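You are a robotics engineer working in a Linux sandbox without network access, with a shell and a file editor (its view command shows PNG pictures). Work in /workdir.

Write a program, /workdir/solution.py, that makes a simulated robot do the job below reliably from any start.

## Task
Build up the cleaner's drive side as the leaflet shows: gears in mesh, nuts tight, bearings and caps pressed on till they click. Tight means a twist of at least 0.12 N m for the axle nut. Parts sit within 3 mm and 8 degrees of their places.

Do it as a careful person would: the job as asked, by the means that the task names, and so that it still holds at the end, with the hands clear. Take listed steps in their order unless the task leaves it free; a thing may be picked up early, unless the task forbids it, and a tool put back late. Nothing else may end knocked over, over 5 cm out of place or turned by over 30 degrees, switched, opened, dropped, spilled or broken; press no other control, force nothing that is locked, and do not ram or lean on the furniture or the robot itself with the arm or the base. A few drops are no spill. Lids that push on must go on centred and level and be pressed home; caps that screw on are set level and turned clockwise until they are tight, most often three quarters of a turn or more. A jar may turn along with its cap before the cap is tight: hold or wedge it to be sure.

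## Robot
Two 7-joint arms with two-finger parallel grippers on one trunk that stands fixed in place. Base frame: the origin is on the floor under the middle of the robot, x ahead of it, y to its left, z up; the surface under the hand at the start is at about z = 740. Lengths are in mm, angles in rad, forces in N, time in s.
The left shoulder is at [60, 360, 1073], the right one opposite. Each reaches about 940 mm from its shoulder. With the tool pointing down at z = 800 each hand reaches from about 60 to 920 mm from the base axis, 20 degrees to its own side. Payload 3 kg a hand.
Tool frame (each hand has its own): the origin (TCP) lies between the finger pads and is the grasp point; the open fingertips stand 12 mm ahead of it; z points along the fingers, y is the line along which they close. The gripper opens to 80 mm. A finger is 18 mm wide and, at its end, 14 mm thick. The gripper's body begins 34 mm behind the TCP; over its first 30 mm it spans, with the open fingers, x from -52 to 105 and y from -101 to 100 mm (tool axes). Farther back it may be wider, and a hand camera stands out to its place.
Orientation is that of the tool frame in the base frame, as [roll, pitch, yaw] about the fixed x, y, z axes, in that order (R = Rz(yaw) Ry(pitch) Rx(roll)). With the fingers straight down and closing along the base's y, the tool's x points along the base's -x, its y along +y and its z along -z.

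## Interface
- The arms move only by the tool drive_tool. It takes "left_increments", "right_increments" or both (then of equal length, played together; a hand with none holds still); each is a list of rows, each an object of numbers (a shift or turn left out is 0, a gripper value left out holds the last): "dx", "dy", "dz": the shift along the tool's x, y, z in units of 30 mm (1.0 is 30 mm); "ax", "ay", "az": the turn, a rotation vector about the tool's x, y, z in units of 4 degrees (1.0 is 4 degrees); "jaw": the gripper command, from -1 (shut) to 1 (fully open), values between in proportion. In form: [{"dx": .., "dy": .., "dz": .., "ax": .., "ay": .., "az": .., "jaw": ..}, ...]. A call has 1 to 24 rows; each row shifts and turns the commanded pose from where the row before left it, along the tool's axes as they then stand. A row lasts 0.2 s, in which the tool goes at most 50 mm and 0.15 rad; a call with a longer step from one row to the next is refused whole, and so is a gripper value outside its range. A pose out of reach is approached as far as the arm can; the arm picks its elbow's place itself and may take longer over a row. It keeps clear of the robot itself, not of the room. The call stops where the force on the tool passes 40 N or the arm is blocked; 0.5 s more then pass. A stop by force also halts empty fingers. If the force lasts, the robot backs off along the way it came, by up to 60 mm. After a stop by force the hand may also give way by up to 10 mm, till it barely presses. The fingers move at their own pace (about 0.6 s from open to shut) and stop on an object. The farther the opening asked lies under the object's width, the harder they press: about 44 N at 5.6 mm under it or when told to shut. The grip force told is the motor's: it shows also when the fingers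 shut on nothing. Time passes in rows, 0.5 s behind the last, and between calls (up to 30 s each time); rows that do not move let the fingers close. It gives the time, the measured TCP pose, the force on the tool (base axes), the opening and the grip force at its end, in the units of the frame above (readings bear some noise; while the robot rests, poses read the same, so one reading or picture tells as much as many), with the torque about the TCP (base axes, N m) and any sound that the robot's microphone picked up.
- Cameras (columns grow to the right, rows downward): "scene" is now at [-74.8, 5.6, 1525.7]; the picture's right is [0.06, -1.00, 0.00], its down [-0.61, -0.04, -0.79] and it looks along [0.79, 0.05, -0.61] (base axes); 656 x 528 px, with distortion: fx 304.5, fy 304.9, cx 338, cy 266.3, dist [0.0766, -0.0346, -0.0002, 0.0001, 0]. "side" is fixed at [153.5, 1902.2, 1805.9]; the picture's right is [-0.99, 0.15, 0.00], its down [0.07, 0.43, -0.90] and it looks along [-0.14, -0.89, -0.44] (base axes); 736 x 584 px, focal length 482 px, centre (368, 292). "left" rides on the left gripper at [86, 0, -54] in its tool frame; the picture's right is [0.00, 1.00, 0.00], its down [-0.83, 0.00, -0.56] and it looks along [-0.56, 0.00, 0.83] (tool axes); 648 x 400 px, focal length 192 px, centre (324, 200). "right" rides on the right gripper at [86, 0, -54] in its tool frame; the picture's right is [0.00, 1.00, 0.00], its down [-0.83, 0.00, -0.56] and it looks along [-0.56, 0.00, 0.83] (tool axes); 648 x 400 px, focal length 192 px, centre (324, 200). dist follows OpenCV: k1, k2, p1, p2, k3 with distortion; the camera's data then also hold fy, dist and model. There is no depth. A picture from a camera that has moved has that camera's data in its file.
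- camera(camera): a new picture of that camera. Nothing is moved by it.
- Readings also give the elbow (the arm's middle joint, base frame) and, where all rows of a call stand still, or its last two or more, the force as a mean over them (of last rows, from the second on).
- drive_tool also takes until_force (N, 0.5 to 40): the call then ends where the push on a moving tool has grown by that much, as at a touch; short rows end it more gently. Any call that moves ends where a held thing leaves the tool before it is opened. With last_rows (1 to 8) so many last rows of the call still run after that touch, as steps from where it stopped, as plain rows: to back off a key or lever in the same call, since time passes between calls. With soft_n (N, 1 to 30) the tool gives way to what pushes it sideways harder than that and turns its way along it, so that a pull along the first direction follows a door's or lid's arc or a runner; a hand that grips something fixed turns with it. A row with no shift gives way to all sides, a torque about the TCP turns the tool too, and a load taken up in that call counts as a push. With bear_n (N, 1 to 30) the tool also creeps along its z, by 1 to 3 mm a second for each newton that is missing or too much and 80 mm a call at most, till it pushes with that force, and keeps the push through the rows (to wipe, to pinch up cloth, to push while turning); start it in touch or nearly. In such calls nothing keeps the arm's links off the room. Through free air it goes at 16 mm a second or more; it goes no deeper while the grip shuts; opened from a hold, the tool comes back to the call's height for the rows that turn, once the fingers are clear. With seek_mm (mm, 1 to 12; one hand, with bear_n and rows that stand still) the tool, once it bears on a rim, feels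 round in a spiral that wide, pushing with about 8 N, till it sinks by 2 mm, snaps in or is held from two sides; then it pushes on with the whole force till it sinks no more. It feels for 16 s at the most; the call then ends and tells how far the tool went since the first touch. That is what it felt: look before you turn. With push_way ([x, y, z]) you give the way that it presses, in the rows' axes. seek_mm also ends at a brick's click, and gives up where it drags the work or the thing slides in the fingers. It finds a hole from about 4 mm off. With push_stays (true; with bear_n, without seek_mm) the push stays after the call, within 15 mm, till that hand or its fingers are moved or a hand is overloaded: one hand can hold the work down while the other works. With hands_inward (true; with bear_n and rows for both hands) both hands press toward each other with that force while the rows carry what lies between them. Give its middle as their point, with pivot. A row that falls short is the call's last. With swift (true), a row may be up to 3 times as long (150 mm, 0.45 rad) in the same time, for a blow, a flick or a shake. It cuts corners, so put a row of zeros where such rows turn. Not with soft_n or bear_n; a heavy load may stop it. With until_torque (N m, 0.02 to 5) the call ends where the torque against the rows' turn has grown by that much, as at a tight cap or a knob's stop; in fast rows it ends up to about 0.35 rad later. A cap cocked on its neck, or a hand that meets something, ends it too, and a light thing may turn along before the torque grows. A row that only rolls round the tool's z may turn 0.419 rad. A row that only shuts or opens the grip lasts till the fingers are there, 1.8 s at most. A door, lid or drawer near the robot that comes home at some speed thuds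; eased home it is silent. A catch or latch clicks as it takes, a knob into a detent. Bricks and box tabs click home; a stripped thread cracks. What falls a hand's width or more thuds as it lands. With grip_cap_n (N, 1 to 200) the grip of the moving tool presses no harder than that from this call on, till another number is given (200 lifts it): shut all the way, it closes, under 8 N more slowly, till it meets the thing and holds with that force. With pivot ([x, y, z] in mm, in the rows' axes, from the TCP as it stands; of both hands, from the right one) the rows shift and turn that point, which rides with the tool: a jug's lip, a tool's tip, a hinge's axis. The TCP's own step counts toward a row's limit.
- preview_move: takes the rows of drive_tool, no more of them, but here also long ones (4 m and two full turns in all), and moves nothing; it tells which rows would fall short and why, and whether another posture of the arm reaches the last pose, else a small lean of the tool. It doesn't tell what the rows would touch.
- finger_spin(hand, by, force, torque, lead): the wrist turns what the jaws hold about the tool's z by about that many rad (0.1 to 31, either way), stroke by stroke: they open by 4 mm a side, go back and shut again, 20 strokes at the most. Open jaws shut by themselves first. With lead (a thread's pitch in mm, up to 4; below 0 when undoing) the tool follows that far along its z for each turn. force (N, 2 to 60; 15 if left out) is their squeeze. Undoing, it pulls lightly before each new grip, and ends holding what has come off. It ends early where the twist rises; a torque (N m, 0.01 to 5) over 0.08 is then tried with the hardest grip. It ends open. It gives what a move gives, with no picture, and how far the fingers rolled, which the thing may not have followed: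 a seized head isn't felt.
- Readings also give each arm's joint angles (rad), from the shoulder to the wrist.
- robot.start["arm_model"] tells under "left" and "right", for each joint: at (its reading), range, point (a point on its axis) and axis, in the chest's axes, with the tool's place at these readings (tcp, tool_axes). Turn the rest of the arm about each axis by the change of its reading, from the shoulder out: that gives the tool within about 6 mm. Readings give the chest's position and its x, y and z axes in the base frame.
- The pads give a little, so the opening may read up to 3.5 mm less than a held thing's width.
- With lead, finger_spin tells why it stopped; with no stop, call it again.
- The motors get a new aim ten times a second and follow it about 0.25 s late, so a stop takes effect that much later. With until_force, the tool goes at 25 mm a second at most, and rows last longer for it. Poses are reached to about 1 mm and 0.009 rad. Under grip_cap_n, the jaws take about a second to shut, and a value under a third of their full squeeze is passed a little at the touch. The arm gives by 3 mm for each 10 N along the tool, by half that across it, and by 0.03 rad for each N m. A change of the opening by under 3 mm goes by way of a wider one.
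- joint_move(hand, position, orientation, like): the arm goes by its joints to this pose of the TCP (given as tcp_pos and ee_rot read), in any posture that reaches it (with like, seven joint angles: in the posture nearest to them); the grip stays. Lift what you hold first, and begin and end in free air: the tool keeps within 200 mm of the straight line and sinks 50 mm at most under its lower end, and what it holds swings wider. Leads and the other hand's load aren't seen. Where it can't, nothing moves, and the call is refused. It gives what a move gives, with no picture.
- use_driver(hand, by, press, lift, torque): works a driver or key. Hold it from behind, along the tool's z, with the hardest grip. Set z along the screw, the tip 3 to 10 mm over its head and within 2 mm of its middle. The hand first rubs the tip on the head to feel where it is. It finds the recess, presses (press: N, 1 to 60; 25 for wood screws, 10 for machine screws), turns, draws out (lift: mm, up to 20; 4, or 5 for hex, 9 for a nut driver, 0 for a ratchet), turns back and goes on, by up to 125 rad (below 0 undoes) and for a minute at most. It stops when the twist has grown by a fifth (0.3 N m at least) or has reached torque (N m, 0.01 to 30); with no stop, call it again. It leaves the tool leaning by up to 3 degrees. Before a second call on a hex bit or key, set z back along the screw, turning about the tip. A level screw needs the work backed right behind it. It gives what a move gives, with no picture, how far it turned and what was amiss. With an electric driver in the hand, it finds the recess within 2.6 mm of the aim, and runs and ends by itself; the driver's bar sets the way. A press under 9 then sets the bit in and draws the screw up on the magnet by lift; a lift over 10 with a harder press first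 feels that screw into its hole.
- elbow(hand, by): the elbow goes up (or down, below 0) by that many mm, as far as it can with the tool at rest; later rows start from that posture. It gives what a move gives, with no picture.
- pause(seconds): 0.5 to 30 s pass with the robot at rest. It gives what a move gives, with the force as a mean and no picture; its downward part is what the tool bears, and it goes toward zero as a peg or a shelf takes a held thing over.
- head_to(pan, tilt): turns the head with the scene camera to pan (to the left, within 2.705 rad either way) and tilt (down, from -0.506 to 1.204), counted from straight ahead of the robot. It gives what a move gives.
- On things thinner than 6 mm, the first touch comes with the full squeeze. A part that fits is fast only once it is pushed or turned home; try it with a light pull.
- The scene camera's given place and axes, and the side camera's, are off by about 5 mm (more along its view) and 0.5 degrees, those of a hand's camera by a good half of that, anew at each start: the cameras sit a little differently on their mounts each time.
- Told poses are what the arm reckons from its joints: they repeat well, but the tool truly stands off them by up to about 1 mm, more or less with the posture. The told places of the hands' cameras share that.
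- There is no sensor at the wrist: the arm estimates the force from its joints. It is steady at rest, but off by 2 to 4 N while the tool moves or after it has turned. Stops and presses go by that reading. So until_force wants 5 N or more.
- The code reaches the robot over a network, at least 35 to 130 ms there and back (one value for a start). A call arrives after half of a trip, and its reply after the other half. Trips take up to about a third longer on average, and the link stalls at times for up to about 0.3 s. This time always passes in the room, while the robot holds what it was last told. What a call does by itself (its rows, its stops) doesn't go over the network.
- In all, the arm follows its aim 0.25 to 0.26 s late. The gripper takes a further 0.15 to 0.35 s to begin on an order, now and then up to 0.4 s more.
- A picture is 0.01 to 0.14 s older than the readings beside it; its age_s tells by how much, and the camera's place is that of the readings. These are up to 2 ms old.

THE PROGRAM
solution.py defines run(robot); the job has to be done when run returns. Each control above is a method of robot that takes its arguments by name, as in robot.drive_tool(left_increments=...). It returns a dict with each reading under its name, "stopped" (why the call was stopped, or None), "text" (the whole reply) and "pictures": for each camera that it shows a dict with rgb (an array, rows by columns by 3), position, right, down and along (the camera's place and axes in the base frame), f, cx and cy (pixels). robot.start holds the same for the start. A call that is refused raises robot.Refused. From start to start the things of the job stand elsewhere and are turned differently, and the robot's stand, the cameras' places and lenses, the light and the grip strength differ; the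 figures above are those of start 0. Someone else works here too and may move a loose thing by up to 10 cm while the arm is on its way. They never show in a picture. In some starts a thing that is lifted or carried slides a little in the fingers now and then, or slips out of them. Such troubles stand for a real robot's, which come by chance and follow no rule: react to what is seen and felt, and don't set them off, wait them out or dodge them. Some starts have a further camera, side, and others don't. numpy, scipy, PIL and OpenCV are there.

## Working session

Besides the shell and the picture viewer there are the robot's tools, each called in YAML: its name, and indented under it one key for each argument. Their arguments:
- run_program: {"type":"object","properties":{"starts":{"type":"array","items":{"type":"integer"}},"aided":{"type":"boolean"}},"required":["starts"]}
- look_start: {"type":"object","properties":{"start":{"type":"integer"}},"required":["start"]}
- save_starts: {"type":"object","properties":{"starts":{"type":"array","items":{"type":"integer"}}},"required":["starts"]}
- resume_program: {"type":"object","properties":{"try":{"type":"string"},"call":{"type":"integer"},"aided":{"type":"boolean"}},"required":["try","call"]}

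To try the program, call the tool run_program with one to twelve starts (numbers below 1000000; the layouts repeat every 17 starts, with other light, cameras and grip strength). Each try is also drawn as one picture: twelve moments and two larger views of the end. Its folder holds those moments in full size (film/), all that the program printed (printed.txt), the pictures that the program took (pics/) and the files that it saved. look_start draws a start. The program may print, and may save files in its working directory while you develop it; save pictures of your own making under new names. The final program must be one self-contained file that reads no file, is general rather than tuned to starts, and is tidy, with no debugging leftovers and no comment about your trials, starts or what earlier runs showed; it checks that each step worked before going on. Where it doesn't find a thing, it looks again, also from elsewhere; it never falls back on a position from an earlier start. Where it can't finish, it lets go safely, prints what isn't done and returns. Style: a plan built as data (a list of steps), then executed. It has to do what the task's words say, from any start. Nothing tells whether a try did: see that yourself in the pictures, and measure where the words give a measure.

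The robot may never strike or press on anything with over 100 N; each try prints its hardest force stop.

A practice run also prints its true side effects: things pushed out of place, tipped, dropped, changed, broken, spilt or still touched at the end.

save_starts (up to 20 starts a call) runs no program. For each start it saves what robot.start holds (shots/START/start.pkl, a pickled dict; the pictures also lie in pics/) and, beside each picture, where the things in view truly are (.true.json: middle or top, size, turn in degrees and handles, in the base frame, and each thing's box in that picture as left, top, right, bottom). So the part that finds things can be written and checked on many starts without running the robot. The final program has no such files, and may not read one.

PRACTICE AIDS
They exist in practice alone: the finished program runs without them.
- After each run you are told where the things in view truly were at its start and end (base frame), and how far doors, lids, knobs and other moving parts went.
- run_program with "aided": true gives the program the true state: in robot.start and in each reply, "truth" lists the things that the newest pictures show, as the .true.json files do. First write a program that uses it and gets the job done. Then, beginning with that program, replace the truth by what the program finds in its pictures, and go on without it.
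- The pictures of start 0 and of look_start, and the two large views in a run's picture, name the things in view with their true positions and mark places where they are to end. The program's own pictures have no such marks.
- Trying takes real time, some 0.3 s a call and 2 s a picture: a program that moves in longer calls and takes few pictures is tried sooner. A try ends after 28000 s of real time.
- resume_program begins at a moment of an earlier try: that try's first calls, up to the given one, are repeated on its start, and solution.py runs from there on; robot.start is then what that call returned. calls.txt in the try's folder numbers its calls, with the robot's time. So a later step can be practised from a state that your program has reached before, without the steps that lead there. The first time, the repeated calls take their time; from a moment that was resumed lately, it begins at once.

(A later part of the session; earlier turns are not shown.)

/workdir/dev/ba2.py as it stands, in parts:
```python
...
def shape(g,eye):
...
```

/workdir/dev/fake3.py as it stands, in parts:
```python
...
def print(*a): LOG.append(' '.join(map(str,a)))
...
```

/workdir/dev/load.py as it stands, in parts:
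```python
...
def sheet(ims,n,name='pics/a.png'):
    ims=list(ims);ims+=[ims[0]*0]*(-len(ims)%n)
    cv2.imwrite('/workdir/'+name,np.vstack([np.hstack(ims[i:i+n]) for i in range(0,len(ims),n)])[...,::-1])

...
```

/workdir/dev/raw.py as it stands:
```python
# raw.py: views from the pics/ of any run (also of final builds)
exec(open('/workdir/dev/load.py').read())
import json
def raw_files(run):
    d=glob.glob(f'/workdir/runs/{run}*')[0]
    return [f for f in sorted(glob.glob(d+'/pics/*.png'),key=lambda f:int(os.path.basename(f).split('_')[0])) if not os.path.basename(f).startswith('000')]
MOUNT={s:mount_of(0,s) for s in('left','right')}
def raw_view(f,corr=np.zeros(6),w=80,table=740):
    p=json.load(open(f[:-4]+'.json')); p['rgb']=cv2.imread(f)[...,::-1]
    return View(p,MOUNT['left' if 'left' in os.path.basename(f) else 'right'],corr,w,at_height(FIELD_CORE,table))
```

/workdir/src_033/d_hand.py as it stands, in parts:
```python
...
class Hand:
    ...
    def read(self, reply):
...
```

View /workdir/pics/a.png

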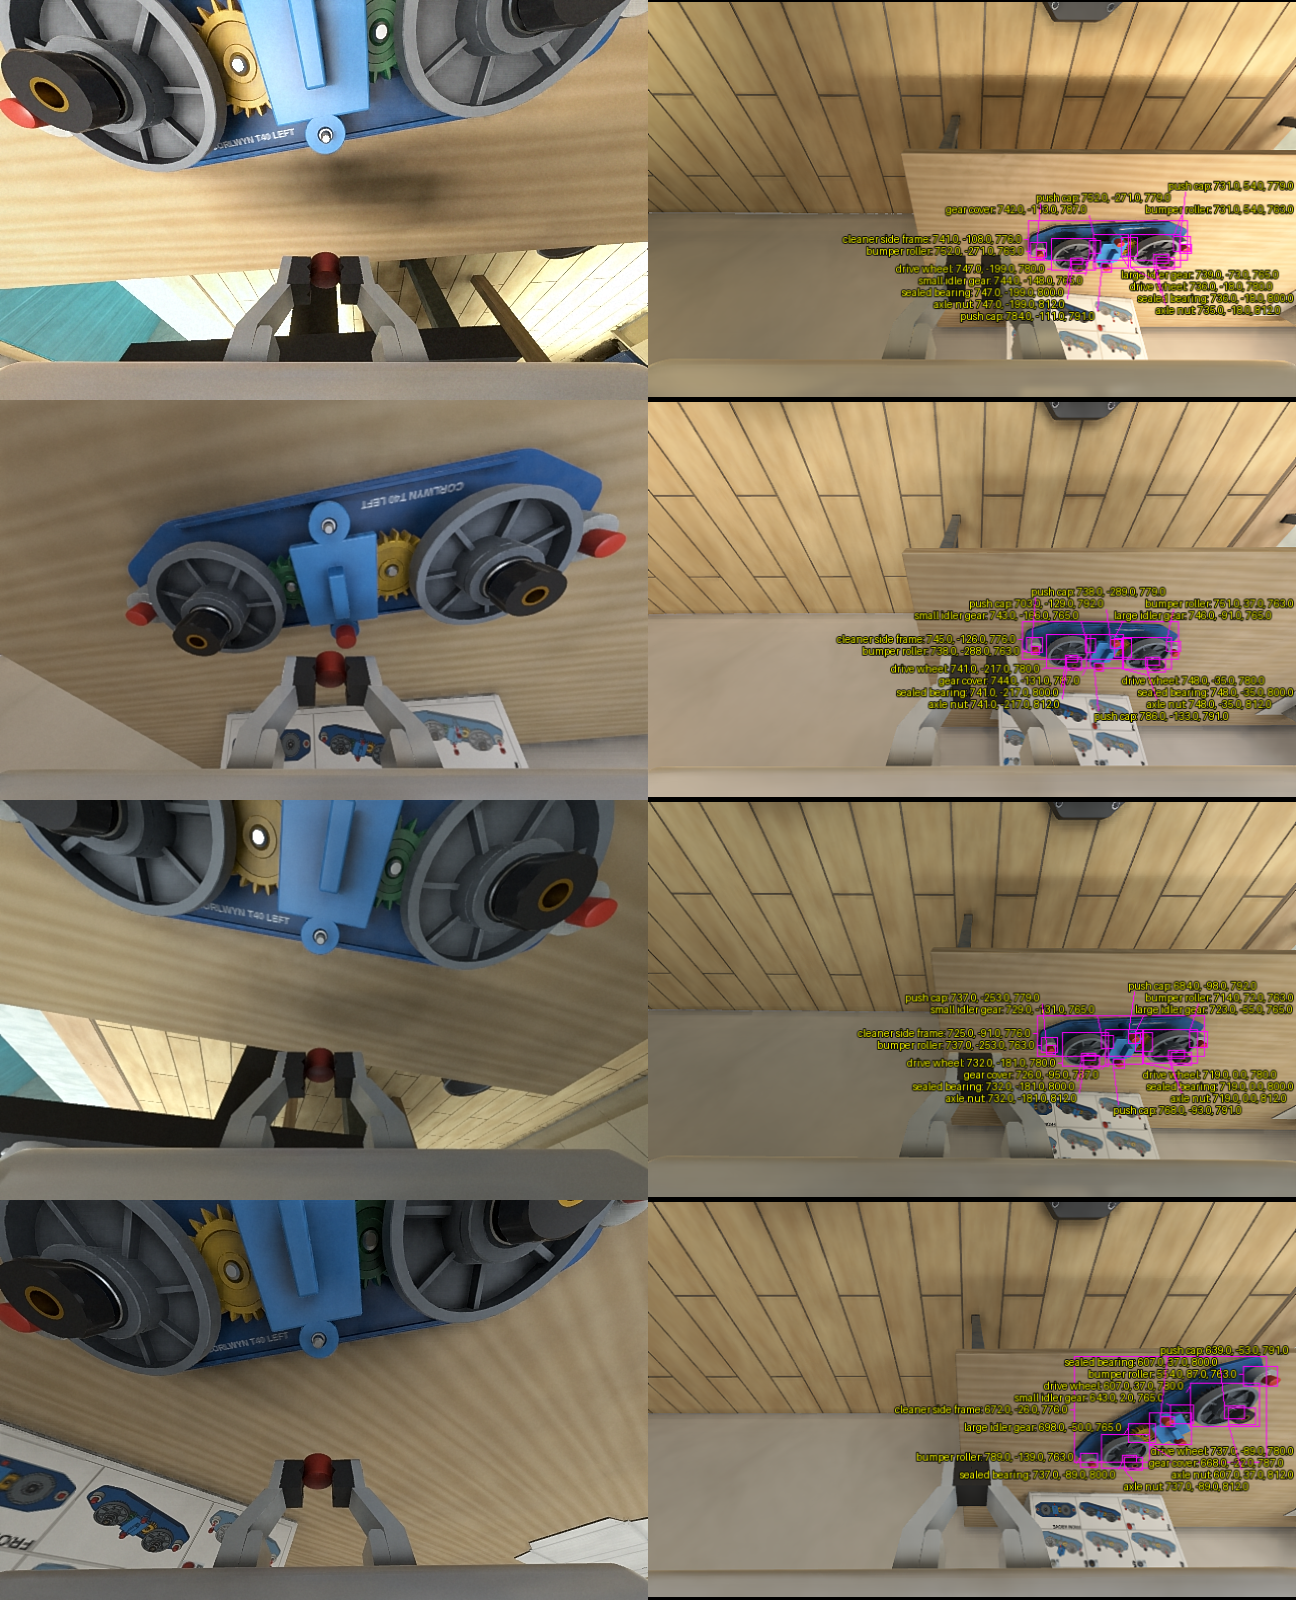

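```bash
cd /workdir && cat > /tmp/k2.py <<'E'
exec(open('/workdir/dev/raw.py').read())
run='036_start538'; F=raw_files(run)
ims=[cv2.imread(F[k])[...,::-1] for k in (-4,-1)]
e=cv2.imread(f'/workdir/runs/{run}/film/11_1234s.png')[...,::-1]; print(e.shape)
h,w=e.shape[:2]
ims.append(cv2.resize(np.ascontiguousarray(e),(648,400)))
ims.append(cv2.resize(np.ascontiguousarray(e[int(h*.42):int(h*.42)+80,int(w*.47):int(w*.47)+130]),(648,400),interpolation=cv2.INTER_CUBIC))
sheet(ims,2)
E
python3 /tmp/k2.py
```

```text
(400, 640, 3)
```

View /workdir/pics/a.png

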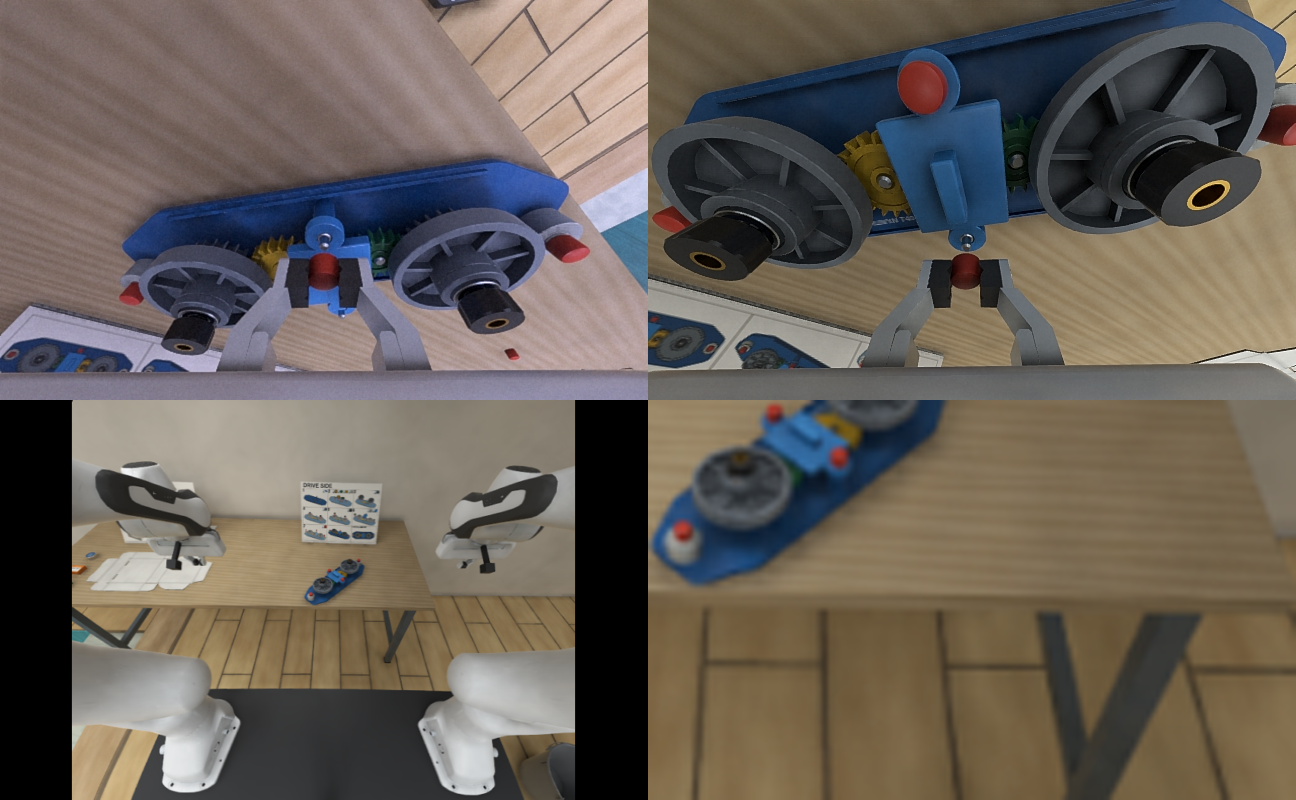

